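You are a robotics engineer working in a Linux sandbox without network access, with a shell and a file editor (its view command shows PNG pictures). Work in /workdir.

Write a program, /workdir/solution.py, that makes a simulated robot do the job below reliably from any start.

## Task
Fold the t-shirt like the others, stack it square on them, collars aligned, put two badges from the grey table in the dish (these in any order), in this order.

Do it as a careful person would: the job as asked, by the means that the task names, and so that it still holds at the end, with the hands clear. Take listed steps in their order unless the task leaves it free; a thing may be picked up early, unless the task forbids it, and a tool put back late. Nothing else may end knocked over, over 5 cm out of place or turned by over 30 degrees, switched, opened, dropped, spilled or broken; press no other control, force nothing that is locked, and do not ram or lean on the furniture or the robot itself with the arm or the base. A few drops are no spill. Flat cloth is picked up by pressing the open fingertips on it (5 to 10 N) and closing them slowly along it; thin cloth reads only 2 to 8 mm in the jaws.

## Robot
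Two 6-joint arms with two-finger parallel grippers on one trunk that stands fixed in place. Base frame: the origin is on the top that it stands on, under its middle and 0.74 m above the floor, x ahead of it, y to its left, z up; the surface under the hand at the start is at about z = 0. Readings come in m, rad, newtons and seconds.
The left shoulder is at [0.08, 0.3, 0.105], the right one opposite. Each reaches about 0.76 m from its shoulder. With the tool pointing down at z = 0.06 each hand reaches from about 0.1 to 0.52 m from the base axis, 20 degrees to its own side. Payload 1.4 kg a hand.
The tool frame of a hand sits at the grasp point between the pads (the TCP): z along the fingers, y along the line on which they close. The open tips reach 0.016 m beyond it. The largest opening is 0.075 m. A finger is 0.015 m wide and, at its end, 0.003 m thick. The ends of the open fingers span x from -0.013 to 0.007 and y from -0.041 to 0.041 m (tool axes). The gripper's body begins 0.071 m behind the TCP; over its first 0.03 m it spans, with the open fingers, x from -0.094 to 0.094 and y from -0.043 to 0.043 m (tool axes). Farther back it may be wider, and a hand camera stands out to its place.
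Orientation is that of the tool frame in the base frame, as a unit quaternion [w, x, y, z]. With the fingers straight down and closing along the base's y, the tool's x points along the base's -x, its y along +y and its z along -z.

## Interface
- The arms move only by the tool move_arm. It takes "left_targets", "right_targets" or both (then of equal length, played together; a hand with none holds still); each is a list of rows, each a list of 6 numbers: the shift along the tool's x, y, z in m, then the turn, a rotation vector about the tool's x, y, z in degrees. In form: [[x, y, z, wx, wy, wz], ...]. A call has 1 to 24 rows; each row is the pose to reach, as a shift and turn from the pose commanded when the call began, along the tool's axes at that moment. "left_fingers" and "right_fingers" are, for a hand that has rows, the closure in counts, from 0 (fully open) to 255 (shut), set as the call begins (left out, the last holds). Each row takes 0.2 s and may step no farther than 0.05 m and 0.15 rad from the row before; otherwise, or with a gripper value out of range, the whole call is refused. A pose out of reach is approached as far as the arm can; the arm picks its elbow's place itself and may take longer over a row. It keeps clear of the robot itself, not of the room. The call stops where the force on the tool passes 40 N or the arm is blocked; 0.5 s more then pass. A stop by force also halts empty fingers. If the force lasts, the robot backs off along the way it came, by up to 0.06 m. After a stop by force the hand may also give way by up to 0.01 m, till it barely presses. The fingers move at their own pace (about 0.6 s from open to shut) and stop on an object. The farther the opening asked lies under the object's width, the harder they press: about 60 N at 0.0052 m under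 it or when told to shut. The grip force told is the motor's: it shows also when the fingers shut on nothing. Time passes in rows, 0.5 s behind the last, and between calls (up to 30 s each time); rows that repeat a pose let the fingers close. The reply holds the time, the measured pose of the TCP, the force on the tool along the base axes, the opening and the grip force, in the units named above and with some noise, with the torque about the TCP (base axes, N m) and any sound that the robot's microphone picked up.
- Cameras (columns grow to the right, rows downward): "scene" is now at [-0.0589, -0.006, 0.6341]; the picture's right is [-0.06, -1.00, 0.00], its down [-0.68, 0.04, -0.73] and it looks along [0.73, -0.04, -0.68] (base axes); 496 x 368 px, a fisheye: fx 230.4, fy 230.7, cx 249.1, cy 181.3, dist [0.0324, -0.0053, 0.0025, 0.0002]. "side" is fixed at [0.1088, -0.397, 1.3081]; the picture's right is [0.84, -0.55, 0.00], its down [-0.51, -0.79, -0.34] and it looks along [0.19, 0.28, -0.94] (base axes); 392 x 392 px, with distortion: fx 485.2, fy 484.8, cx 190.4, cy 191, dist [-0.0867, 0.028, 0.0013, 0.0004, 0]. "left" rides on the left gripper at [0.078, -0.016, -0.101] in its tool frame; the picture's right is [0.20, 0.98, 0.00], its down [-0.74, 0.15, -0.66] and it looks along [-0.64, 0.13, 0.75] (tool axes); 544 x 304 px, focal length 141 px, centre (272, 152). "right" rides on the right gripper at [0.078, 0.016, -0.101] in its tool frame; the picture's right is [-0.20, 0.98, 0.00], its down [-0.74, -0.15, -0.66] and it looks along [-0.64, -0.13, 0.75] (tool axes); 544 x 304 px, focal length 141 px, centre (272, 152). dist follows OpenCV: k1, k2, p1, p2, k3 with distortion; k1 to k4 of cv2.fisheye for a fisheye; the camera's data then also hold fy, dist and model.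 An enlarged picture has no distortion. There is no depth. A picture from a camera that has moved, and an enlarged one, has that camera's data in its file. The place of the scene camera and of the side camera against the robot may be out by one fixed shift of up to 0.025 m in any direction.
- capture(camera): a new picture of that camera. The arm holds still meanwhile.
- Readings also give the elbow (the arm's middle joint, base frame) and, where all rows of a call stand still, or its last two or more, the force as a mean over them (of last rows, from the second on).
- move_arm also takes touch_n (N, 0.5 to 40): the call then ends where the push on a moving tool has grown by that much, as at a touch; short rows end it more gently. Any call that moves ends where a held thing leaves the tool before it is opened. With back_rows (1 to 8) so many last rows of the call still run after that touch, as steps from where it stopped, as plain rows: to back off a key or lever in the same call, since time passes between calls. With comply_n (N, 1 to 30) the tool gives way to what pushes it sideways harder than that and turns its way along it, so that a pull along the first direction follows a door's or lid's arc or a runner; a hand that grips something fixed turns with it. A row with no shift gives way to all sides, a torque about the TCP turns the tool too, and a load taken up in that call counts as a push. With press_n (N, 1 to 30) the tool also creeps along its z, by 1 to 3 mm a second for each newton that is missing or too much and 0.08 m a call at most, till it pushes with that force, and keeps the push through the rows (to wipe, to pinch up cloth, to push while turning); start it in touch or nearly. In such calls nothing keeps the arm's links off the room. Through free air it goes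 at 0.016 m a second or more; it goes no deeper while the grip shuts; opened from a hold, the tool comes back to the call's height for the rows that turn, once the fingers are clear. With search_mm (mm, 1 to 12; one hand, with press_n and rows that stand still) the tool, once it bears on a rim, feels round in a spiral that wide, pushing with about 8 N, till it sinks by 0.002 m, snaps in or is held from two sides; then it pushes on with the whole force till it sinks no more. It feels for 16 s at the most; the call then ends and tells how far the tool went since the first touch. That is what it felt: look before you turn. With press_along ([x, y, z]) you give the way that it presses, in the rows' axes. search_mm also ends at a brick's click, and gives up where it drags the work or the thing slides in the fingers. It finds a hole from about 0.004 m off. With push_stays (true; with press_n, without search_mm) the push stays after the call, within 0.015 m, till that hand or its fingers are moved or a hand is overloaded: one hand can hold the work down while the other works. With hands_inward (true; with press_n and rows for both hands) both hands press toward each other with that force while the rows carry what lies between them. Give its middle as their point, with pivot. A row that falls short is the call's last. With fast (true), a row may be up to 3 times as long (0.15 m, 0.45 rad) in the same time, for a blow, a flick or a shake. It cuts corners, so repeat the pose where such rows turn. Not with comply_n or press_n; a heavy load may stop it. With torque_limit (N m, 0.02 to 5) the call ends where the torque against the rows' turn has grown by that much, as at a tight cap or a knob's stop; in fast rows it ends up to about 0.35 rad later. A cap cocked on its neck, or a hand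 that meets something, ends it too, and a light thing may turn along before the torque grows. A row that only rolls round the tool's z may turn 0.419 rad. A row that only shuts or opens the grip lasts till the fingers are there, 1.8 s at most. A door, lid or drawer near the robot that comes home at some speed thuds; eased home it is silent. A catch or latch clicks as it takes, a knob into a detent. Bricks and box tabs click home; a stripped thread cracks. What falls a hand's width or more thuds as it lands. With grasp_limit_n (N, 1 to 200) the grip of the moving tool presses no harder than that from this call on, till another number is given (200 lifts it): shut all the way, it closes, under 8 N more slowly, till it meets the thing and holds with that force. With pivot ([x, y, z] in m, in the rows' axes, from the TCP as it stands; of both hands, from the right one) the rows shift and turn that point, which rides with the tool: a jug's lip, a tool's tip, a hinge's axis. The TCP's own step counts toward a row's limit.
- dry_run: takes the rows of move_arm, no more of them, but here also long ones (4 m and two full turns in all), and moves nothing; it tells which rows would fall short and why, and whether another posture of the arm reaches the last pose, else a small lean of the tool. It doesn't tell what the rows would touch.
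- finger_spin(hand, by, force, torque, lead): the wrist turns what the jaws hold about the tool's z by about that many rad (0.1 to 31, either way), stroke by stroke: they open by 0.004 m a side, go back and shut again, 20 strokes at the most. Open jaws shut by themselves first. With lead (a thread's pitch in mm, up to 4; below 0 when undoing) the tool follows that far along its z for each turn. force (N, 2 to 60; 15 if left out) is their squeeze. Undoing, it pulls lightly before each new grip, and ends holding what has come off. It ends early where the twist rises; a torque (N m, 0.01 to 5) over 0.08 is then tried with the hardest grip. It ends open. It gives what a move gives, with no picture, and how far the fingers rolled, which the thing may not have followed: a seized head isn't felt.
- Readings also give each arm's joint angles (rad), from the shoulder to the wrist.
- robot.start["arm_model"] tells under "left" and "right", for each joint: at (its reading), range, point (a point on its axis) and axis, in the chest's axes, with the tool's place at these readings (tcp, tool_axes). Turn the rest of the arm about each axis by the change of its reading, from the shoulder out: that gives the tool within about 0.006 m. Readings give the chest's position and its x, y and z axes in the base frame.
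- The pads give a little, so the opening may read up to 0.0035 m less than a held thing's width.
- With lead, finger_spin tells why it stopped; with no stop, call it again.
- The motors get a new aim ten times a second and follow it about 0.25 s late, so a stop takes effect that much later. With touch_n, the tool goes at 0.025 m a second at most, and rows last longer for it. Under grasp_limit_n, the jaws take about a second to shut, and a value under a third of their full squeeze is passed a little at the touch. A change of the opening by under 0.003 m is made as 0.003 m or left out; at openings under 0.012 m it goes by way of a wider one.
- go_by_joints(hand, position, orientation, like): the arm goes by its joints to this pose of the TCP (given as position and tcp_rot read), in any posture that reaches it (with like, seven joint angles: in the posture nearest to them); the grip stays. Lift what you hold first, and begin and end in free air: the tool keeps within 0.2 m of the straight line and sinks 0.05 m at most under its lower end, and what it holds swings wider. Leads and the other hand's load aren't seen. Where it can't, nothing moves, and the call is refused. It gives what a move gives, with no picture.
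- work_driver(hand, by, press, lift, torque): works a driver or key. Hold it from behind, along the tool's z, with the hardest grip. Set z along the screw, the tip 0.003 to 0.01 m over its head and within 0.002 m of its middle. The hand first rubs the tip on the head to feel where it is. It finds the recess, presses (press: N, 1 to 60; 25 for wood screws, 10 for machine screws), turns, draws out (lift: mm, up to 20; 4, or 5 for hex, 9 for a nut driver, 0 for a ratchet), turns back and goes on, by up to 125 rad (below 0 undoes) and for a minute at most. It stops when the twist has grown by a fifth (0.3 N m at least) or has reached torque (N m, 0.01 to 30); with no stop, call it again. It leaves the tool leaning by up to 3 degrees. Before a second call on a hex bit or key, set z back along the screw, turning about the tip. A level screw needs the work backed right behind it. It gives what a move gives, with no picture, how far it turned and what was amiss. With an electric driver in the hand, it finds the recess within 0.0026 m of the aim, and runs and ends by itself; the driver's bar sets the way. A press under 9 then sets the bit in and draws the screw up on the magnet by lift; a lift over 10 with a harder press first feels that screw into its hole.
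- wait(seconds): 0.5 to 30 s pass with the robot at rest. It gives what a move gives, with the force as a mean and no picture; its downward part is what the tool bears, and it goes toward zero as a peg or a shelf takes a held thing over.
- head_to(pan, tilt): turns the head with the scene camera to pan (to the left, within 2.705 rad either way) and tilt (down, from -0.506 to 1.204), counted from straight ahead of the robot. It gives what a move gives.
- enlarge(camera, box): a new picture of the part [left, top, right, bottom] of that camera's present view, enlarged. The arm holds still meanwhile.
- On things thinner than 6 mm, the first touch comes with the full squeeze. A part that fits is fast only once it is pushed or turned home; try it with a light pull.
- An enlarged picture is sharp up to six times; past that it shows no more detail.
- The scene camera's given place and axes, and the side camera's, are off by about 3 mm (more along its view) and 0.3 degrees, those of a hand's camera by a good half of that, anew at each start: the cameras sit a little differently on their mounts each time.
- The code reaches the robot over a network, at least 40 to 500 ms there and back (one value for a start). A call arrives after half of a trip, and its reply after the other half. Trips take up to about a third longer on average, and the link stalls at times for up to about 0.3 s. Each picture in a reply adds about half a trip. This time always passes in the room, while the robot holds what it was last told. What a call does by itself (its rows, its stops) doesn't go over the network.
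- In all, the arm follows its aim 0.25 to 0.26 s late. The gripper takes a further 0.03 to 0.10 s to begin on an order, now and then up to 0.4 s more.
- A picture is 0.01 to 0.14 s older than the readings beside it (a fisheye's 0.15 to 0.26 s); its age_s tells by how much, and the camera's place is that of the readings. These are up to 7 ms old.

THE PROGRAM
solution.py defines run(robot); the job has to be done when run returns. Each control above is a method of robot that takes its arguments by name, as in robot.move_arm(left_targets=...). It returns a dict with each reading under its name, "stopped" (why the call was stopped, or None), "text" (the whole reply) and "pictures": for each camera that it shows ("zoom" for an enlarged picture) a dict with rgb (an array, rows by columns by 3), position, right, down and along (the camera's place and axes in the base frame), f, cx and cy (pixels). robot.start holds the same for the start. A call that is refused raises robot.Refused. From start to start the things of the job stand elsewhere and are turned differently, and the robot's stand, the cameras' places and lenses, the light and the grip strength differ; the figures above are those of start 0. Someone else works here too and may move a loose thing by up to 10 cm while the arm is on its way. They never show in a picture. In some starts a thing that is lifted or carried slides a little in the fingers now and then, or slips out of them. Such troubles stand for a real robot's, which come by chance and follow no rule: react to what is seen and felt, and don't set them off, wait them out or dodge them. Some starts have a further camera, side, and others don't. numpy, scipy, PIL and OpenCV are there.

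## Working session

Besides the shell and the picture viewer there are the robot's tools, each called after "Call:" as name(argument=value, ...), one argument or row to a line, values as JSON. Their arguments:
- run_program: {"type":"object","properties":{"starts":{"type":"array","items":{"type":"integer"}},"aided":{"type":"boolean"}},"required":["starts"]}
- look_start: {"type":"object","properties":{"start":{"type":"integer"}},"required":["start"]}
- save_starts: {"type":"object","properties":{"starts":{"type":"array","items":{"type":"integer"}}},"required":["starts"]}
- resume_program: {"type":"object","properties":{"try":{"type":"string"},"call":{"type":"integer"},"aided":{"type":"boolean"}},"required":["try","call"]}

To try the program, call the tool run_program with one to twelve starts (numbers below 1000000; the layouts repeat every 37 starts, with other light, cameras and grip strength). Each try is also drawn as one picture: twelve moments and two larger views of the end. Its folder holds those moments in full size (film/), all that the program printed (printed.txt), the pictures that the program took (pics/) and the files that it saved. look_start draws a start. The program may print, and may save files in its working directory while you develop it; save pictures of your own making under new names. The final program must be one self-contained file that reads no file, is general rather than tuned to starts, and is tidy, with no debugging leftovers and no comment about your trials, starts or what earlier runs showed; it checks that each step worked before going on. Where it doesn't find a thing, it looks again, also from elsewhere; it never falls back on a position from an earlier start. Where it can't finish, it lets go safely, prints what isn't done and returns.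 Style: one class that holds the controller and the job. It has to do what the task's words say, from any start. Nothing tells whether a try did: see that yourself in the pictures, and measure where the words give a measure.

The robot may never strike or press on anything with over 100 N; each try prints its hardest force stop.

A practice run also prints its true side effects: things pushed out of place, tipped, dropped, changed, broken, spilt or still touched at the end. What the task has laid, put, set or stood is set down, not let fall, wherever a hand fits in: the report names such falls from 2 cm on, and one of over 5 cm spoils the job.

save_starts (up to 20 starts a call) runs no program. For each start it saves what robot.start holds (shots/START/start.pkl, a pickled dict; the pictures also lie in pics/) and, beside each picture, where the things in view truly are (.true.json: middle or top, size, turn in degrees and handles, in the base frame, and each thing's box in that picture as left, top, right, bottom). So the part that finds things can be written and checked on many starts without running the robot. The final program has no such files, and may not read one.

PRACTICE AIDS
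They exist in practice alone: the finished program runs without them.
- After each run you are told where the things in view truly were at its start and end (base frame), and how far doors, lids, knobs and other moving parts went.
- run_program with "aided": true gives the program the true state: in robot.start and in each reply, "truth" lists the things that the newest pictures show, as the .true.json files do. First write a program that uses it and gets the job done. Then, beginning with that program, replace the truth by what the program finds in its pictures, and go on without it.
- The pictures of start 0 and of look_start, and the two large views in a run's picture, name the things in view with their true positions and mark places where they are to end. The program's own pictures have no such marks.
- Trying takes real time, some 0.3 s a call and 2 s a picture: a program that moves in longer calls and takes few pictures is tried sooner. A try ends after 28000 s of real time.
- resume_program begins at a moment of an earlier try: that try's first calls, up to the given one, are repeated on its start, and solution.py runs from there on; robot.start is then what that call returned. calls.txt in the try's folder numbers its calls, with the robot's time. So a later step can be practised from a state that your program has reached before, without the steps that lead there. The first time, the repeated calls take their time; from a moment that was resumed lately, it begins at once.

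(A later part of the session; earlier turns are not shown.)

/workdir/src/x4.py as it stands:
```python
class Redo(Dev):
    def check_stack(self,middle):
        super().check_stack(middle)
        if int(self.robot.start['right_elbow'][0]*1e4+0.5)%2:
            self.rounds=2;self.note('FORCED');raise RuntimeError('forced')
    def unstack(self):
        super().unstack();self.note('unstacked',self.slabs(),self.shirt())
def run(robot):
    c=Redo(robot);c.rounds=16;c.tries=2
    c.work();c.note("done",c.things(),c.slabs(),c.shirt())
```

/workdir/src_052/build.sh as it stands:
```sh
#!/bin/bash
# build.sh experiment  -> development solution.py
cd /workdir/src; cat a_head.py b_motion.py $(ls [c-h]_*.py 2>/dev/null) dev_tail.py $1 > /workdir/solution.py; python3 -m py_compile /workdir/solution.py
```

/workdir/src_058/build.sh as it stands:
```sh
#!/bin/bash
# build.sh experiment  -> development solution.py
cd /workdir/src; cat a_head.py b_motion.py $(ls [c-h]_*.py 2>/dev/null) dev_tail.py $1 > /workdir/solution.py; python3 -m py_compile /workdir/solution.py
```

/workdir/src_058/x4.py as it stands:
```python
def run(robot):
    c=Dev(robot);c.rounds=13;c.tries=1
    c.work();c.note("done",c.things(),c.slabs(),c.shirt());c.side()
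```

```bash
cd /workdir; cat src/a_head.py src/b_motion.py
```

```text
"""Fold a t-shirt, stack it on the pile of folded ones and put two badges in the dish.

All planning is done in a frame in which the pile lies on the robot's left; where it lies on
the right, readings, pictures and commands are mirrored on their way in and out.
"""
import contextlib
import itertools

import cv2
import numpy as np
from scipy import ndimage, optimize
from scipy.spatial.transform import Rotation

HANDS = ("left", "right")
OTHER = {"left": "right", "right": "left"}
SIDE = {"left": 1.0, "right": -1.0}
X, Y, Z = np.eye(3)
DOWN = np.diag([-1.0, 1.0, -1.0])

# The arms: joint ranges without the fixed joint, the fingers' widest opening, and the links.
JOINT_LOW = np.array([-2.5, -1.536, 0.035, -1.536, 0.035, -2.059])
JOINT_HIGH = np.array([2.5, 2.059, 3.054, 1.536, 3.107, 2.059])
FULL_OPENING = 0.075
SHOULDER, UPPER_ARM, FOREARM, WRIST_LINK, ELBOW_STRAIGHT = np.array([0.02, 0.105]), 0.264, 0.2523, 0.0738, 0.2403
WRIST_TO_TCP = np.array([0.044, 0.0, 0.1665])
HOME = np.array([0.34, 0.0, 0.131])     # from an arm's base: where its readings are true, with the tool pointing down
JOINT_DOUBT = np.array([0.006, 0.015, 0.02, 0.06, 0.04, 0.07])   # by how much the joints' readings may be out
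# Balls (x, y, z in the tool's axes, radius) round the half-open fingers, the camera, the gripper and the wrist.
HAND_BULK = np.array([[0, 0.02, 0, 0.015], [0, -0.02, 0, 0.015], [0, 0.022, -0.04, 0.02], [0, -0.022, -0.04, 0.02],
                      [0.078, 0, -0.101, 0.03], [-0.05, 0, -0.09, 0.044], [-0.044, 0, -0.1665, 0.04],
                      [-0.044, 0, -0.24, 0.085], [-0.08, 0.029, -0.085, 0.016], [-0.08, -0.029, -0.085, 0.016]])
ROW_TIME, BRISK = 0.2, 0.225    # the highest speed at which rows need not be fast ones

# Pictures are redrawn as maps of the table on this grid of x (rows) and y (columns).
CELL = 0.002
MAP_X = np.arange(0.70, -0.12, -CELL)
MAP_Y = np.arange(0.85, -0.85, -CELL)
GRID = np.stack(np.meshgrid(MAP_X, MAP_Y, indexing="ij"), -1)
HEAD_TILT = 0.85
# The four bolt holes at the inner end of the left arm's foot plate, and poses from which its hand camera sees
# them (radius, azimuth, height, pitch, lean, roll).
PLATE_HOLES = np.array([[x, y, 0.0] for x in (0.04, 0.08) for y in (0.209, 0.249)])
PLATE_VIEWS = ((0.31, -0.17, 0.19, 0.23, -0.1, 1.68), (0.3, -0.66, 0.17, 0.62, -0.67, 1.82),
               (0.28, -0.85, 0.29, 0.57, 0.0, 1.66), (0.25, -1.05, 0.2, 0.4, -0.2, -1.6))

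# Length, width and height of the rigid things.
TABLE_LENGTH = 1.195
PILE = (0.206, 0.173, 0.062)
DISH = (0.13, 0.11, 0.03)
BADGE = (0.054, 0.034, 0.016)

# Where the hands wait (radius, azimuth, height, pitch), to leave other parts of the table in view.
FRONT, ASIDE, ACROSS = (0.28, 0.12, 0.18, 0.2), (0.28, 0.9, 0.18, 0.2), (0.48, -1.0, 0.17, 0.7)
BEHIND, RAISED = (0.28, 1.5, 0.18, 0.2), (0.28, 0.0, 0.27, 0.5)
WORK_WIDTH = 0.58               # of the strip of table that unfolding the shirt takes
PILE_MARGIN = 0.011             # by how much the pile's bulk passes the outline that it shows
PACKAGE_HEIGHT = 0.018          # of the folded shirt
TIPS = 0.024                    # height of the TCP when the open fingertips are about to touch

# The flat shirt's outline: from the hem's middle toward the collar, and across.
HALF_SHIRT = np.array([[0, 0.157], [0.235, 0.157], [0.238, 0.19], [0.322, 0.25], [0.42, 0.046]])
SHIRT = np.r_[HALF_SHIRT, [[0.408, 0]], HALF_SHIRT[::-1] * [1, -1]]
HEM_SPAN = 0.28                 # between the hands when they hold the hem taut
# How the hem is laid down sideways: x, y and height of its middle, its turn, and the hands' pitch.
SIDEWAYS = ((0.4, -0.1, 0.44, 0.5, 0.9), (0.35, -0.16, 0.32, 0.9, 0.8), (0.34, -0.15, 0.18, 1.15, 0.7),
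            (0.33, -0.075, 0.08, 1.45, 0.7), (0.33, -0.025, 0.036, 1.62, 0.7))

# The pile is slid in strokes that are planned over a lattice of poses (x, y, yaw).
STROKE_STEP = 0.02
LATTICE_SHAPE, LATTICE_ORIGIN, LATTICE_PITCH = (34, 47, 48), (-0.04, -0.08, 0.0), (0.02, 0.02, np.pi / 24)
LATTICE = np.indices(LATTICE_SHAPE).reshape(3, -1).T * LATTICE_PITCH + LATTICE_ORIGIN
#CONSTANTS


def unit(vector):
    vector = np.asarray(vector, float)
    return vector / max(np.linalg.norm(vector), 1e-9)


def wrap(angle):
    return (angle + np.pi) % (2 * np.pi) - np.pi


def about(axis, angle):
    """Rotation matrix (or matrices) about an axis."""
    cross, angle = np.cross(np.eye(3), unit(axis)), np.asarray(angle)[..., None, None]
    return np.eye(3) + np.sin(angle) * cross + (1 - np.cos(angle)) * (cross @ cross)


def heading(angle):
    return np.array([np.cos(angle), np.sin(angle), 0.0])


def bearing(vector):
    return np.arctan2(vector[1], vector[0])


def at_height(point, z):
    return np.array([point[0], point[1], z], float)


def distance(a, b):
    """Distance between two points, seen from above."""
    return float(np.hypot(a[0] - b[0], a[1] - b[1]))


def compose(pose, step):
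    """Poses (x, y, yaw) reached by steps that are told in the poses' own frames."""
    cos, sin = np.cos(pose[..., 2]), np.sin(pose[..., 2])
    return np.stack([pose[..., 0] + cos * step[..., 0] - sin * step[..., 1],
                     pose[..., 1] + sin * step[..., 0] + cos * step[..., 1], pose[..., 2] + step[..., 2]], -1)


def lattice_cells(poses):
    return (poses - LATTICE_ORIGIN) / LATTICE_PITCH


def lattice_index(poses):
    """Which of the lattice's poses lie nearest."""
    nearest = np.moveaxis(np.round(lattice_cells(poses)).astype(int), -1, 0)
    return np.ravel_multi_index(nearest, LATTICE_SHAPE, mode=("clip", "clip", "wrap"))


def arm_angles(point, rotation):
    """Joint angles for tool poses that are told from the arm's base, and how far the elbow is bent."""
    wrist = point - rotation @ WRIST_TO_TCP
    radius = np.hypot(wrist[..., 0], wrist[..., 1])
    azimuth = np.arctan2(wrist[..., 1], wrist[..., 0])
    local = about(Z, -azimuth) @ rotation
    pitch = np.arctan2(local[..., 0, 2], -local[..., 2, 2])
    out = radius - SHOULDER[0] - WRIST_LINK * np.sin(pitch)
    up = wrist[..., 2] - SHOULDER[1] + WRIST_LINK * np.cos(pitch)
    cosine = (out ** 2 + up ** 2 - UPPER_ARM ** 2 - FOREARM ** 2) / (2 * UPPER_ARM * FOREARM)
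    bend = np.arccos(np.clip(cosine, -1, 1))
    shoulder = np.arctan2(out, up) - np.arctan2(FOREARM * np.sin(bend), UPPER_ARM + FOREARM * np.cos(bend))
    elbow = bend + ELBOW_STRAIGHT
    axis = local[..., 0, :] * np.cos(pitch)[..., None] + local[..., 2, :] * np.sin(pitch)[..., None]
    angles = np.stack([azimuth, shoulder, elbow, np.pi - pitch - shoulder - elbow,
                       np.pi / 2 + np.arcsin(np.clip(local[..., 1, 2], -1, 1)), np.arctan2(axis[..., 1], -axis[..., 0])], -1)
    return angles, np.where(cosine < 1, bend, 1 - cosine)


def tool_pose(angles):
    """The tool's pose at these joint angles, told from the arm's base."""
    azimuth, shoulder, elbow, wrist, lean, roll = angles
    links = np.array([shoulder, shoulder + elbow - ELBOW_STRAIGHT, shoulder + elbow + wrist])
    out, up = SHOULDER + np.array([np.sin(links), np.cos(links)]) @ [UPPER_ARM, FOREARM, WRIST_LINK]
    rotation = about(Z, azimuth) @ about(Y, links[2] - np.pi) @ about(X, lean - np.pi / 2) @ about(Z, -roll) @ DOWN
    return out * heading(azimuth) + up * Z + rotation @ WRIST_TO_TCP, rotation


def displaced(point, rotation, offsets):
    """Where a tool pose, told from the arm's base, goes when the joints turn by these offsets."""
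    angles = arm_angles(point, rotation)[0]
    before, after = tool_pose(angles), tool_pose(angles + offsets)
    return point + after[0] - before[0], after[1] @ before[1].T @ rotation


def home_shift(offsets):
    """The shift that keeps the readings true at the home pose in spite of these offsets of the joints."""
    return HOME - displaced(HOME, DOWN, offsets)[0]


def bulk(point, rotation):
    """The middles of the balls round a hand."""
    return point[..., None, :] + HAND_BULK[:, :3] @ np.swapaxes(rotation, -1, -2)


def project(picture, points):
    """Pixel coordinates of points in a pinhole or fisheye picture."""
    rays = np.asarray(points, float) - picture["position"]
    x, y, z = (rays @ picture[axis] for axis in ("right", "down", "along"))
    if picture.get("model") == "fisheye":
        radius = np.maximum(np.hypot(x, y), 1e-9)
        angle = np.arctan2(radius, z)
        scale = angle * np.polyval([*picture["dist"][3::-1], 1.0], angle ** 2) / radius
    else:
        scale = 1 / np.maximum(z, 1e-3)
    return np.stack([x * scale * picture["f"] + picture["cx"],
                     y * scale * picture.get("fy", picture["f"]) + picture["cy"]], -1)


def carried(picture, start, end):
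    """The picture with its camera moved as a hand is moved from one pose to another."""
    turn = end[1] @ start[1].T
    axes = {axis: turn @ picture[axis] for axis in ("right", "down", "along")}
    return {**picture, **axes, "position": end[0] + turn @ (picture["position"] - start[0])}


def sample(picture, points):
    """The picture's colours at a grid of points; black where it does not show them."""
    pixels = project(picture, points).astype(np.float32) - 0.5
    return cv2.remap(picture["rgb"], pixels[..., 0], pixels[..., 1], cv2.INTER_LINEAR).astype(np.float32)


def level(z):
    """The map's grid as points at this height."""
    return np.dstack([GRID, np.full(GRID.shape[:2], z)])


def cells(points):
    """Map coordinates (column, row) of points."""
    points = np.asarray(points, float)
    return np.stack([MAP_Y[0] - points[..., 1], MAP_X[0] - points[..., 0]], -1) / CELL


def filled(points):
    """Map mask of the convex hull of points."""
    mask = np.zeros(GRID.shape[:2], np.uint8)
    cv2.fillConvexPoly(mask, cv2.convexHull(np.round(cells(points)).astype(np.int32)), 1)
    return mask > 0


def disc(radius):
    size = 2 * int(round(radius / CELL)) + 1
    return cv2.getStructuringElement(cv2.MORPH_ELLIPSE, (size, size))


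def morph(mask, operation, radius):
    return cv2.morphologyEx(mask.astype(np.uint8), operation, disc(radius)) > 0


def blobs(mask):
    """The connected parts of a mask, largest first."""
    count, labels, stats, _ = cv2.connectedComponentsWithStats(mask.astype(np.uint8))
    return [labels == 1 + k for k in np.argsort(-stats[1:, cv2.CC_STAT_AREA])[:min(count - 1, 12)]]


def rectangle(centre, yaw, length, width):
    """Corners of a level rectangle whose length lies along the yaw."""
    along, across = heading(yaw) * length / 2, heading(yaw + np.pi / 2) * width / 2
    return at_height(centre, 0) + np.array([along + across, along - across, -along - across, across - along])


def colours(picture, points):
    """Masks of cloth, its print, red and blue at a grid of points, judged against the table's grey."""
    rgb = sample(picture, points)
    plain = (rgb.min(-1) > 0.7 * rgb.max(-1)) & (rgb.min(-1) > 45)
    grey = np.median(rgb[plain], axis=0) if plain.sum() > 100 else np.full(3, 120.0)
    red, green, blue = np.moveaxis((rgb + 4) / (grey + 4), -1, 0)
    cloth = (blue < 0.6 * green) & (green > 0.2)
    hue = green / red / (np.median((green / red)[cloth]) if cloth.any() else 1)
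    inner = morph(morph(cloth, cv2.MORPH_CLOSE, 0.006), cv2.MORPH_ERODE, 0.006)
    lit = red > 0.6 * (np.median(red[cloth]) if cloth.any() else 1)
    stripes, letters = inner & lit & (hue < 0.89), inner & (hue > 1.1) & (blue < 0.85 * green)
    reddish = (red > 1.22 * green) & (red > 1.22 * blue) & (blue > 0.75 * green) & (red > 0.5)
    return {"cloth": cloth, "stripes": stripes, "letters": letters, "print": stripes | letters,
            "red": reddish & morph(reddish & (red * blue > 1.42 * green ** 2), cv2.MORPH_DILATE, 0.035),
            "blue": (blue > 1.4 * red) & (blue > 1.15 * green) & (blue > 0.2)}


def united(views):
    return {name: np.any([view[name] for view in views], axis=0) for name in views[0]}


def solid(mask, radius):
    """The mask with its specks taken out and its cracks and holes filled."""
    return morph(ndimage.binary_fill_holes(morph(mask, cv2.MORPH_CLOSE, radius)), cv2.MORPH_OPEN, 0.004)


def signed_depth(mask):
    """How far each cell lies inside the mask; negative outside it."""
    inside = mask.astype(np.uint8)
    return CELL * (cv2.distanceTransform(inside, cv2.DIST_L2, 5) - cv2.distanceTransform(1 - inside, cv2.DIST_L2, 5))


def area(mask):
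    return mask.sum() * CELL ** 2


def seen_on_table(camera, points):
    """Where raised points appear on a map of the table."""
    return camera + (points - camera) * camera[2] / (camera[2] - points[..., 2:])


def box_shadow(camera, pose, size, margin=0.0):
    """Map mask of what a box at (x, y, yaw) covers, seen from the camera."""
    corners = rectangle(pose, pose[2], size[0] + 2 * margin, size[1] + 2 * margin)
    return filled(np.r_[corners, seen_on_table(camera, corners + size[2] * Z)])


def fit_box(mask, camera, size, seeds):
    """The (x, y, yaw) at which a box's outline follows the mask's best, and the share that does."""
    depth = signed_depth(mask)
    shares = np.linspace(0.14, 0.86, 10)[:, None]
    rounding = 0.009 * (size[2] > DISH[2])

    def misfit(pose):
        corners = rectangle(pose, pose[2], *size[:2])
        outline = []
        for start, end in zip(corners, np.roll(corners, -1, 0)):
            middle = (start + end) / 2
            faces_camera = (camera - middle) @ (middle - at_height(pose, 0)) > 0
            edge = start + (end - start) * shares
            outline.append(seen_on_table(camera, edge + (rounding if faces_camera else size[2] - rounding) * Z))
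        return ndimage.map_coordinates(depth, cells(np.concatenate(outline)).T[::-1], order=1, mode="nearest")

    fits = [optimize.least_squares(misfit, seed, loss="cauchy", f_scale=0.005, x_scale=[1, 1, 10], max_nfev=25)
            for seed in seeds]
    best = min(fits, key=lambda fit: fit.cost)
    return best.x, float(np.mean(np.abs(best.fun) < 0.004 + 0.02 * size[0]))


def fit_badge(points, camera):
    """The (x, y, yaw) of a badge that is as wide in all directions as these points; None if it does not show whole."""
    angles = np.arange(90) * np.pi / 90
    ways = np.c_[np.cos(angles), np.sin(angles)]
    low, high = np.percentile(points @ ways.T, [0, 100], axis=0)
    middle = (low + high) @ ways / len(ways)
    rise, turns = (middle - camera[:2]) * BADGE[2] / camera[2], angles[:, None] - angles
    excess = high - low - np.abs(ways @ rise) - BADGE[0] * np.abs(np.cos(turns)) - BADGE[1] * np.abs(np.sin(turns))
    return np.r_[middle - rise / 2, angles[np.argmin(excess.std(1))]] if -0.012 < excess.mean() < 0.006 else None


def find_holes(picture, holes):
    """Where a picture puts a foot plate's four bolt holes; None unless all show."""
    steps = np.arange(-0.1, 0.1, 0.001)
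    points = holes.mean(0) + steps[:, None, None] * X + steps[:, None] * Y
    shade = cv2.GaussianBlur(np.log(sample(picture, points).mean(-1) + 5), (0, 0), 0.7)
    labels, count = ndimage.label(cv2.morphologyEx(shade, cv2.MORPH_TOPHAT, disc(0.012)) > 0.2)
< truncated lines 321-500 >
...):
        return self.pose(hand)[0]

    def rotation(self, hand):
        return self.pose(hand)[1]

    def gap(self, hand):
        return self.state[self.real(hand) + "_finger_gap"]

    @staticmethod
    def base(hand):
        return np.array([0.06, 0.3 * SIDE[hand], 0.0])

    def azimuth(self, hand, point):
        return bearing(point - self.base(hand))

    def polar(self, hand, radius, azimuth, z):
        return self.base(hand) + radius * heading(azimuth) + z * Z

    def joints(self, hand, point, rotation):
        """Joint readings for tool poses, and how far they stay from the arm's limits."""
        offsets, shift = self.arm_errors[hand]
        local = point - self.base(hand) - shift
        angles, bend = arm_angles(local, rotation)
        angles = angles - offsets
        margins = (np.minimum(angles - JOINT_LOW, JOINT_HIGH - angles).min(-1),
                   bend - max(offsets[2], 0) - np.interp(point[..., 2], [0.2, 0.4], [0.3, 0.55]),
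                   5 * np.linalg.norm((local - rotation @ WRIST_TO_TCP)[..., :2], axis=-1) - 0.25)
        return angles, np.min(np.broadcast_arrays(*margins), axis=0)

    def off_base(self, hand, point, rotation):
        """Whether the wrist and the camera stay clear of the arm's own base."""
        radii = np.linalg.norm((bulk(point, rotation) - self.base(hand))[..., :2], axis=-1)
        return (radii[..., 6] > 0.162) & (radii[..., 4] > 0.1)

    def wall_gap(self, hand, point, rotation):
        """How far the hand, its camera and the elbow stay from a wall behind the table's left end."""
        if hand == "right" or self.table_left is None:
            return 1.0
        azimuth, shoulder = np.moveaxis(self.joints(hand, point, rotation)[0], -1, 0)[:2]
        elbow = self.base(hand)[1] + (0.02 + 0.264 * np.sin(shoulder)) * np.sin(azimuth)
        parts = bulk(point, rotation)[..., 1] + HAND_BULK[:, 3]
        return self.table_left + 0.008 - np.maximum(parts.max(-1), elbow + 0.06)

    def touches_pile(self, point, rotation):
        balls = bulk(point, rotation)
        beside = np.maximum([box_distance(self.pile, PILE, balls) - PILE_MARGIN, balls[:, 2] - PILE[2]], 0)
        return np.any(np.hypot(*beside) < HAND_BULK[:, 3])

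    def reachable(self, hand, point, rotation):
        """The pose, rolled and then tilted in the arm's plane by as little as brings it within reach."""
        point = np.array(point, float)
        roll = self.joints(hand, point, rotation)[0][5]
        rotation = rotation @ about(Z, np.clip(roll, -1.97, 1.97) - roll)
        tilts = np.arange(-0.8, 2.0, 0.02)
        choices = about(heading(self.azimuth(hand, point) - np.pi / 2), tilts) @ rotation
        margin = self.joints(hand, point, choices)[1]
        return point, choices[np.argmin(np.where(margin > 0.06, np.abs(tilts), 10 - margin))]

    def aimed(self, hand, point, pitch=0.0, lean=0.0, roll=0.0):
        """A pose told by the tool's angles against the arm's plane."""
        point = np.array(point, float)
        wrist = Rotation.from_euler("YXZ", [-pitch, lean, roll]).as_matrix()
        return self.reachable(hand, point, about(Z, self.azimuth(hand, point)) @ wrist @ DOWN)

    def wrist_angles(self, hand, point, rotation):
        local = about(Z, -self.azimuth(hand, point)) @ rotation @ DOWN
        return Rotation.from_matrix(local).as_euler("YXZ") * [-1, 1, 1]

    def gripping(self, hand, point, closing, along=-Z, camera=None):
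        """A pose told by the fingers' direction and the line on which they close."""
        point, along = np.array(point, float), unit(along)
        closing = unit(closing - along * (closing @ along))
        choices = [np.c_[np.cross(way, along), way, along] for way in (closing, -closing)]
        if camera is None:
            camera = self.base(hand) - at_height(point, 0)
        return self.reachable(hand, point, max(choices, key=lambda rotation: rotation[:, 0] @ camera))

    # ---------------------------------------------------------------- motion

    def rows(self, paths, speed):
        """Paths of poses, one for each moving hand, cut into rows that are played together."""
        most_turn = 0.28 if speed > BRISK else 0.128
        rows = {hand: [self.pose(hand)] for hand in paths}

        def turn(start, end):
            return Rotation.from_matrix(end[1] @ start[1].T).as_rotvec()

        def between(start, end, share):
            rotation = Rotation.from_rotvec(turn(start, end) * share).as_matrix() @ start[1]
            return start[0] + (end[0] - start[0]) * share, rotation

        def shares(starts, ends):
            count = max(max(np.linalg.norm(ends[hand][0] - starts[hand][0]) / (speed * ROW_TIME),
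                            np.linalg.norm(turn(starts[hand], ends[hand])) / most_turn) for hand in paths)
            count = max(1, int(np.ceil(count - 0.03)))
            return np.arange(1, count + 1) / count

        for goals in zip(*paths.values()):
            starts = {hand: rows[hand][-1] for hand in paths}
            goals = {hand: self.reachable(hand, *goal) for hand, goal in zip(paths, goals)}
            for share in shares(starts, goals):
                last = {hand: rows[hand][-1] for hand in paths}
                step = {hand: self.reachable(hand, *between(starts[hand], goals[hand], share)) for hand in paths}
                for part in shares(last, step):
                    for hand in paths:
                        rows[hand].append(between(last[hand], step[hand], part))
        return {hand: poses[1:] for hand, poses in rows.items()}

    def targets(self, hand, start, poses):
        """Poses as the shifts and turns that the robot takes, counted from a starting pose."""
        origin, axes = self.as_read(hand, start)
        signs = np.array([1, self.mirror, 1, self.mirror, 1, self.mirror])
        targets, last = [], np.zeros(3)
        for point, rotation in (self.as_read(hand, pose) for pose in poses):
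            turn = Rotation.from_matrix(axes.T @ rotation).as_rotvec(degrees=True)
            last = min(turn, turn - 360 * unit(turn), key=lambda choice: np.linalg.norm(choice - last))
            targets.append((signs * np.r_[axes.T @ (point - origin), last]).tolist())
        return targets

    def fingers(self, hands, opening):
        if opening is None:
            return {}
        return {self.real(hand) + "_fingers": int(255 * (1 - opening / FULL_OPENING)) for hand in hands}

    def move(self, paths, speed=0.2, opening=None, skips=3, **options):
        """Play the paths and check that the hands got there. A few rows that fall short are skipped."""
        rows = self.rows(paths, speed)
        for hand in paths:
            if min(self.wall_gap(hand, *pose) for pose in rows[hand]) < min(self.wall_gap(hand, *self.pose(hand)), 0) - 0.005:
                raise RuntimeError("the arm would come too near the wall")
        starts, count = {hand: self.pose(hand) for hand in paths}, len(rows[next(iter(paths))])
        for first in range(0, count, 24):
            part = {hand: rows[hand][first:first + 24] for hand in paths}
            targets = {self.real(hand) + "_targets": self.targets(hand, starts[hand], part[hand]) for hand in paths}
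            stopped = self.call("move_arm", **targets, **options, **self.fingers(paths, opening), fast=speed > BRISK)["stopped"]
            if stopped:
                self.note('stop', *[self.info(hand) for hand in paths])
                raise RuntimeError(f"the arm stopped: {stopped}")
            starts = {hand: part[hand][-1] for hand in paths}
            lags = np.max([self.lags(hand, part[hand]) for hand in paths], axis=0)
            if lags[-1] > 0.03:
                self.note('short', skips, np.argmin(lags), len(lags), *[self.info(hand) for hand in paths], [l for l in self.state['text'].split(chr(10)) if 'short' in l])
                rest = {hand: rows[hand][first + np.argmin(lags) + 1:] for hand in paths}
                if not skips or not all(rest.values()):
                    raise RuntimeError("the arm fell short")
                self.move(rest, speed, opening, skips - 1, **options)
                return

    def lags(self, hand, poses):
        """How far the hand is from each of these poses."""
        place, axes = self.pose(hand)
        return [max(np.linalg.norm(place - point), 0.06 * np.linalg.norm(axes - rotation)) for point, rotation in poses]

    def stay(self, hands, count, opening=None, **options):
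        """Rows that stand still, for the fingers to move or the tool to press."""
        options.update({self.real(hand) + "_targets": [[0.0] * 6] * count for hand in hands})
        return self.call("move_arm", **options, **self.fingers(hands, opening))

    def feasible(self, paths):
        """Whether the arms can follow these paths within their limits, off the wall and well clear of each other."""
        inward = 0.006 * (len(paths) - 1) * Y
        return (all(self.joints(hand, *pose)[1] > 0.03 and self.wall_gap(hand, *pose) > 0
                    for hand in paths for pose in paths[hand])
                and self.clear({hand: [(point - SIDE[hand] * inward, rotation) for point, rotation in path]
                                for hand, path in paths.items()}))

    def clear(self, paths):
        """Whether the arms can follow these paths without meeting the robot itself."""
        rows = {self.real(hand) + "_targets": self.targets(hand, self.pose(hand), paths[hand]) for hand in paths}
        return "fall short" not in self.call("dry_run", **rows)["text"]

    def route(self, hand, goal, start=None, height=0.13):
        """A way to a pose: up to a safe height, round the arm's base, and down."""
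        start = start or self.pose(hand)
        ends = [np.r_[distance(point, self.base(hand)), self.azimuth(hand, point), max(point[2], height),
                      self.wrist_angles(hand, point, rotation)] for point, rotation in (start, goal)]
        path = [self.reachable(hand, at_height(start[0], ends[0][2]), start[1])]
        for share in (0.25, 0.5, 0.75):
            radius, azimuth, z, *angles = ends[0] + (ends[1] - ends[0]) * share
            path.append(self.off_wall(hand, self.aimed(hand, self.polar(hand, max(radius, 0.24), azimuth, z), *angles), 0.025))
        return path + [self.reachable(hand, at_height(goal[0], ends[1][2]), goal[1]), goal]

    def travel(self, goals, speed=0.4, opening=None, height=0.13):
        """Take the hands to their goals: together, or one by one where they would meet."""
        paths = {hand: self.route(hand, goal, height=height) for hand, goal in goals.items()}
        if any(self.wall_gap(hand, *goal) < 0.03 for hand, goal in goals.items()):
            speed = min(speed, 0.15)
        if len(paths) == 1 or self.clear(paths):
            self.move(paths, speed, opening)
        else:
            for hand in sorted(paths, key=lambda hand: not self.clear({hand: paths[hand]})):
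                self.move({hand: paths[hand]}, speed, opening)

    def shifted(self, hand, shift, pose=None):
        point, rotation = pose or self.pose(hand)
        return self.reachable(hand, point + shift, rotation)

    def off_wall(self, hand, pose, gap):
        return self.shifted(hand, min(self.wall_gap(hand, *pose) - gap, 0) * Y, pose)

    def settle(self, hands):
        """Give an arm that is stretched out the time to come to rest."""
        if any(distance(self.position(hand), self.base(hand)) > 0.44 for hand in hands):
            self.call("wait", seconds=1.0)

    def lower(self, hand, pose):
        """Bring a hand down to a pose, stopping at a touch; whether it got there.

        If the joints' friction leaves it beside the pose, it goes up a little and comes down again.
        """
        if self.position(hand)[2] > pose[0][2] + 0.06:
            self.move({hand: [self.shifted(hand, 0.045 * Z, pose)]}, speed=0.15)
        for rise in 0.0, 0.015, 0.0:
            above = self.shifted(hand, (self.position(hand)[2] - pose[0][2] + rise) * Z, pose)
            with contextlib.suppress(RuntimeError):
                self.move({hand: [above, pose]}, speed=0.04, touch_n=14)
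            miss = self.position(hand) - pose[0]
            self.note('lowered', miss)
            if miss[2] < 0.008 and np.hypot(*miss[:2]) < 0.008:
                break
        return miss[2] < 0.008

    def waiting(self, hand, stance):
        radius, azimuth, z, pitch = stance
        return self.aimed(hand, self.polar(hand, radius, azimuth * SIDE[hand], z), pitch)

    def park(self, left=FRONT, right=ASIDE):
        """Both hands to their waiting places."""
        goals = {hand: self.waiting(hand, stance) for hand, stance in zip(HANDS, (left, right))}
        goals = {hand: goal for hand, goal in goals.items() if np.linalg.norm(self.position(hand) - goal[0]) > 0.03}
        if goals:
            self.travel(goals)

    def unlock(self, hand):
        """Bring an arm whose elbow has snapped through back to its usual posture."""
        if self.state[self.real(hand) + "_joint angles"][3] < 0.35:
            point, rotation = self.waiting(hand, FRONT)
            x, y, z, w = Rotation.from_matrix(self.flip() @ rotation @ self.flip()).as_quat().tolist()
            self.call("go_by_joints", hand=self.real(hand), position=(self.flip() @ point).tolist(),
                      orientation=[w, x, y, z], like=[0.0, 0.0, 0.0, 1.57, 1.34, 1.57, 0.0])

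    def placed(self, picture, shift):
        """The picture with its camera corrected and mirrored into the planning frame."""
        axes = {axis: self.flip() @ picture[axis] for axis in ("right", "down", "along")}
        return {**picture, **axes, "position": self.flip() @ (picture["position"] + shift)}

    def scene(self):
        """The head camera's whole view."""
        self.overview = self.call("capture", camera="scene")["pictures"]["scene"]
        return self.placed(self.overview, self.camera_shift)

    def enlarged(self, camera, view, points):
        """An enlarged picture of the part of a camera's view that holds these points."""
        pixels, size = project(view, points), np.array(view["rgb"].shape[1::-1])
        box = np.r_[np.clip(pixels.min(0), 0, size - 8), np.clip(pixels.max(0), 8, size)]
        return self.call("enlarge", camera=camera, box=[int(edge) for edge in box])["pictures"]["zoom"]

    def close_up(self, points):
        """An enlarged picture by the head camera."""
        return self.placed(self.enlarged("scene", self.placed(self.overview, self.camera_shift), points), self.camera_shift)

    def hand_view(self, hand, points=None):
        """A picture by a hand's camera, enlarged round these points if any are given."""
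        name = self.real(hand)
        picture = self.placed(self.call("capture", camera=name)["pictures"][name], 0.0)
        if points is not None:
            picture = self.placed(self.enlarged(name, picture, points), 0.0)
        return carried(picture, self.reading(hand), self.pose(hand))
```

```bash
cd /workdir; cat src/h_fold.py; src/build.sh x4.py
```

```text
    # ---------------------------------------------------------------- folding

    def swing(self, hand, pose, spot, goal, twist, lean):
        """The grip at a spot of the shirt's side, and the arc that turns it over to a goal."""
        side = SIDE[hand]
        spot, goal = on_table(pose, np.array([spot, goal]) * [1, side])
        hold = np.r_[spot, pose[2] - side * twist + np.pi / 2]
        point, rotation = self.table_grip(hand, hold, 0.0, hold[2] - np.pi / 2 - self.azimuth(hand, hold))
        shift, rise = at_height(goal - spot, 0.006), 0.012 + 0.3 * distance(spot, goal)
        return [self.reachable(hand, point + shift * (1 - np.cos(angle)) / 2 + rise * np.sin(angle) * Z,
                               about(heading(pose[2]), side * lean * angle / np.pi) @ rotation)
                for angle in np.linspace(0, np.pi, 7)]

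    def turn_over(self, hand, pose, local, station):
        """Pinch the shirt's side at a station along it, or a little farther out, and turn it over the fold line.

        The hem's corner is turned over a line that runs to the armpit, so as not to drag the sleeve along. The
        sleeve's line slants inward at the shoulder, whose fold opens a little when the folded shirt is lifted.
        """
        hem = np.percentile(local[:, 0], 1)
        armpit = local[np.argmax(local[:, 1] - (np.abs(local[:, 0] - 0.215) > 0.01))]
        for farther, twist, lean in itertools.product((0.0, 0.02, 0.04), (0.0, 0.45), (0.4, 0.1)):
            along = station + farther
            spot = np.array([along, np.max(local[np.abs(local[:, 0] - along) < 0.006, 1], initial=0.1) - 0.011])
            across = min(2 * fold_line(along) + 0.008 - spot[1], spot[1] - 0.05)
            if station < 0.09 and spot[1] > 0.115:
                normal = heading(bearing(armpit - [hem, 0.066]) + np.pi / 2)[:2]
                along, across = spot - 2 * max((spot - armpit) @ normal, 0.028) * normal
            elif station > 0.24:
                along -= 0.045 * (spot[1] - across)
            with contextlib.suppress(RuntimeError):
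                arc = self.swing(hand, pose, spot, [along, across], twist, lean)
                if self.feasible({hand: self.route(hand, arc[0], height=0.12) + arc[1:]}):
                    self.note('turn', hand, spot, along, across, farther, twist, lean)
                    break
                self.note('no turn', farther, twist, lean, self.state['text'][-170:])
        else:
            raise RuntimeError("the hand cannot reach the shirt's side")
        self.pinch({hand: arc[0]}, opening=0.036)
        self.move({hand: arc[1:]}, speed=0.15)
        self.release([hand], back=0.025)

    def fold_sides(self, pose):
        """Turn the hem's corners and the sleeves of the flat shirt over, and then whatever still stands out."""
        sleeve, hem, waist = (0.26, 0.45), (-0.05, 0.09), (0.09, 0.26)
        cloth = None
        for ((low, high), leeway), hand in itertools.product(
                ((hem, 0.012), (sleeve, 0.012), (sleeve, 0.035), (hem, 0.035), (waist, 0.033)), HANDS[::-1]):
            if cloth is None:
                cloth = in_frame(pose, GRID[self.look_at_shirt()["cloth"]])
                self.note('profile', [np.percentile(cloth[np.abs(cloth[:, 0] - u) < 0.01, 1], [1, 99]).round(3).tolist() for u in (0.05, 0.12, 0.2, 0.28, 0.36) if np.any(np.abs(cloth[:, 0] - u) < 0.01)], self.shirt(), self.calls)
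            local = cloth * [1, SIDE[hand]]
            beyond = local[(local[:, 1] > fold_line(local[:, 0]) + leeway) & (local[:, 0] > low) & (local[:, 0] < high)]
            if len(beyond) > 40:
                station = (beyond[np.argmax(beyond @ [0.4, 1]), 0] - 0.004 if low > 0.2 else
                           beyond[:, 0].mean() if low > 0 else beyond[:, 0].min() + 0.035)
                self.turn_over(hand, pose, local, station)
                cloth = None

    def look_at_strip(self):
        """Pose (middle, yaw), length and width of the shirt with its sides folded."""
        middle, yaw, length, width = self.measure_folded(self.look_at_shirt(0.008)["cloth"])
        self.note('strip', middle, yaw, length, width, self.calls)
        if length < 0.3 or width > 0.235:
            raise RuntimeError("the shirt does not lie as a strip")
        return np.r_[middle[:2], yaw], length, width

    def pull_strip(self):
        """Draw the strip toward the robot by its hem, if its shoulders hang over the table's edge."""
        strip, length, _ = self.look_at_strip()
        hem = on_table(strip, [0.012 - length / 2, 0])
        way = min(hem[0] + 0.425 - self.table_far, hem[0] - 0.095)
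        if way > 0.02:
            self.pinch({"right": self.table_grip("right", np.r_[hem, strip[2]], 0.5)})
            self.move({"right": [self.shifted("right", 0.008 * Z - way * heading(strip[2]))]}, speed=0.1)
            self.release(["right"])

    def fold_in_half(self):
        """Lift the shoulders of the folded strip and lay them over its hem."""
        strip, length, width = self.look_at_strip()
        middle, yaw, along = at_height(strip, 0), strip[2], heading(strip[2])
        edge = middle + min(length / 2 - 0.018, (self.table_far - 0.018 - middle[0]) / along[0]) * along
        span = min(width, 0.19) - 0.035
        self.pinch(self.corner_grips(edge + (TIPS + 0.002) * Z, yaw, span, (0.7, 0.7)))
        span += 0.008
        self.carry_cloth([self.corner_grips(edge + z * Z, yaw, span, (0.6, 0.6), forward)
                          for z, forward in ((0.12, 0.3), (0.25, 0.7))])
        lying = in_frame(strip, GRID[self.see_shirt(0.008)["cloth"]])
        hem = np.percentile(lying[:, 0], 0.5)
        aside = np.mean(np.percentile(lying[lying[:, 0] < hem + 0.07, 1], [2, 98]))
        self.note('hem', hem, aside)
        end = at_height(on_table(strip, [hem + length - 0.436, aside]), 0)
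        self.carry_cloth([self.corner_grips(end + ahead * along + z * Z, yaw, span, (lean, lean), forward)
                          for ahead, z, lean, forward in ((0.17, 0.2, 0.5, 0.9), (0.07, 0.125, 0.45, 1.0), (0.0, 0.06, 0.4, 1.0))])
        self.release(back=0.03)

    def look_at_package(self):
        """Pose, length and width of the folded shirt and the pose of its print, if it is folded like the others."""
        view = self.look_at_shirt(0.012)
        middle, yaw, length, width = self.measure_folded(view["cloth"])
        pose, mark = np.r_[middle[:2], yaw], print_pose(view, view["cloth"])
        local = in_frame(pose, GRID[view["cloth"]])
        stations = np.arange(0.045 - length / 2, length / 2 - 0.01, 0.01)
        sides = np.array([np.abs(np.percentile(local[np.abs(local[:, 0] - along) < 0.006, 1], [0, 100])) for along in stations])
        bulge = np.max(sides.max(0) - np.median(sides, axis=0))
        fill, (ahead, aside, skew) = area(view["cloth"]) / length / width, relative(pose, mark)
        self.note('package', pose, length, width, 'fill', fill, 'bulge', bulge, 'letters', ahead + length / 2, aside, skew, area(view["stripes"]), area(view["letters"]), self.shirt(), self.calls)
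        if not (0.203 < length < 0.25 and 0.165 < width < 0.207 and fill > 0.91 and abs(aside) < 0.02 and bulge < 0.018):
            raise RuntimeError("the shirt is not folded neatly")
        return pose, length, width, mark

    def stack(self):
        """Lift the folded shirt by the corners of its fold and draw it onto the pile; its middle, told from its print."""
        pose, length, width, mark = self.look_at_package()
        yaw, inset, span, leans = pose[2], 0.018, width - 0.036, (0.2, 0.7)
        edge = at_height(pose, 0) + (length / 2 - inset) * heading(yaw)
        self.pinch(self.corner_grips(edge + (TIPS + 0.002) * Z, yaw, span, leans), opening=0.05)
        span += 0.008
        self.carry_cloth([self.corner_grips(edge - back * heading(yaw) + z * Z, yaw, span, leans, forward)
                          for back, z, forward in ((0.01, 0.1, 0.1), (0.06, 0.19, 0.3), (0.12, 0.3, 0.5))])
        self.keep('hang', self.close_up([[0.3, y, z] for y in (-0.2, 0.35) for z in (0, 0.4)]))

        def over_pile(ahead, z, forward):
            spot = at_height(self.pile, PILE[2] + z) + ahead * heading(self.pile[2])
            return self.corner_grips(spot, self.pile[2], span, leans, forward)

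        near, far = -PILE[0] / 2 - PILE_MARGIN, length / 2 - inset - 0.009
        self.carry_cloth([over_pile(near - 0.015, 0.24, 0.5), over_pile(near - 0.015, 0.19, 0.4)])
        self.keep('hang', self.close_up([[0.3, y, z] for y in (0.0, 0.45) for z in (0, 0.35)]))
        self.stacked = True
        self.carry_cloth([over_pile(near + 0.06, 0.155, 0.3), over_pile(near + 0.14, 0.095, 0.1)], speed=0.12)
        self.carry_cloth([over_pile(far, TIPS + 0.008, 0.0)], speed=0.07)
        self.note('laid', self.info('left'), self.info('right'))
        self.release(back=0.02)
        return relative(mark, pose)

    def check_stack(self, middle):
        """See that the shirt, whose middle lies so against its print, is square on the pile, with nothing hanging down."""
        size, pictures = (*PILE[:2], PILE[2] + PACKAGE_HEIGHT), self.pile_pictures()
        self.keep('stack', pictures[0])
        below, above = (united([colours(picture, level(z)) for picture in pictures]) for z in (0, size[2]))
        bounds = box_shadow(pictures[0]["position"], self.pile, size, PILE_MARGIN + 0.016)
        stray = solid(below["cloth"], 0.004) & ~bounds & (GRID[..., 0] < self.table_far + 0.08)
        mark = print_pose(above, filled(rectangle(self.pile, 0, 0.3, 0.3)))
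        self.pile_by_print = relative(mark, self.pile)
        offset = relative(self.pile, compose(mark, middle))
        self.note('stacked', area(stray) * 1e4, offset, self.pile, self.slabs(), self.shirt(), [t['centre'] for t in self.true('yellow t-shirt')])
        if area(stray) > 0.0003 or np.any(np.abs(offset) > [0.025, 0.025, 0.35]):
            raise RuntimeError("the shirt does not lie square on the pile")

    def unstack(self):
        """Take the shirt off the pile again."""
        self.park()
        try:
            self.see_shirt(0.004)
        except RuntimeError:
            self.cloth_middle = self.pile[:2]
            self.pinch({"left": self.aimed("left", at_height(self.pile, PILE[2] + TIPS + 0.008))})
            self.move({"left": [self.aimed("left", at_height(self.pile, 0.42), 0.7)]})
            self.let_go()
        else:
            self.draw_out(GRID[self.see_shirt(0.004)["cloth"]])
        self.stacked, self.pile_by_print = False, None

    # ---------------------------------------------------------------- the job

    def make_room(self):
        """Slide the pile aside if the spread shirt would reach it."""
        pile = self.look_at_pile()
        spread = morph(shirt_shape(np.array([self.hem_line() - 0.02, self.middle, 0.0])), cv2.MORPH_DILATE, 0.025)
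        if area(spread & filled(rectangle(pile, pile[2], *np.add(PILE[:2], 2 * PILE_MARGIN)))) > 0.001:
            goal = np.array([0.28, min(self.middle + 0.335, self.table_left - 0.19), 0.0])
            self.shift_pile(goal, [0.035, 0.022, 0.25], np.zeros_like(spread))

    def fetch_pile(self):
        """Slide the pile to where both hands reach over it."""
        package = self.look_at_shirt(0.012)["cloth"]
        goal = np.array([0.39, np.clip(GRID[package][:, 1].max() + 0.14, 0.24, 0.3), -0.08])
        self.shift_pile(goal, [0.028, 0.045, 0.3], morph(package, cv2.MORPH_DILATE, 0.015))

    def return_pile(self):
        if self.pile_home is not None:
            self.shift_pile(self.pile_home, [0.025, 0.025, 0.25], np.zeros(GRID.shape[:2], bool))

    def rest(self):
        self.park(RAISED, RAISED)

    def attempt(self, step, *arguments, tries=3):
        """Carry out a step; after a failure let go and begin it again."""
        for remaining in reversed(range(tries)):
            try:
                return step(*arguments)
            except RuntimeError as error:
                print(f"{step.__name__}: {error}")
                self.note('FAIL', step.__name__, error)
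                self.let_go()
                if not remaining:
                    raise

    def fold_and_stack(self):
        if self.stacked:
            self.attempt(self.unstack)
        self.attempt(self.make_room)
        self.attempt(self.clear_table)
        pose = self.unfold()
        self.note('unfolded', self.calls)
        self.attempt(self.fold_sides, pose)
        self.attempt(self.pull_strip)
        self.attempt(self.fold_in_half, tries=2)
        self.look_at_package()
        self.attempt(self.fetch_pile)
        self.note('stacking', self.calls)
        self.check_stack(self.attempt(self.stack, tries=2))

    def work(self):
        """Do the job, and tell what is left undone."""
        try:
            self.attempt(self.survey)
        except RuntimeError:
            print("Nothing is done: the table and the pile were not found.")
            return
        for step, undone in ((self.fold_and_stack, "the shirt is not folded and stacked"),
                             (self.return_pile, "the pile is not back in its place"),
                             (self.return_dish, "the dish is not back in its place"),
                             (self.put_badges, "the two badges are not in the dish"),
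                             (self.rest, "the hands are not back at rest")):
            try:
                self.attempt(step, tries=self.tries if step == self.fold_and_stack else 3)
            except RuntimeError:
                print(f"Not done: {undone}.")
```

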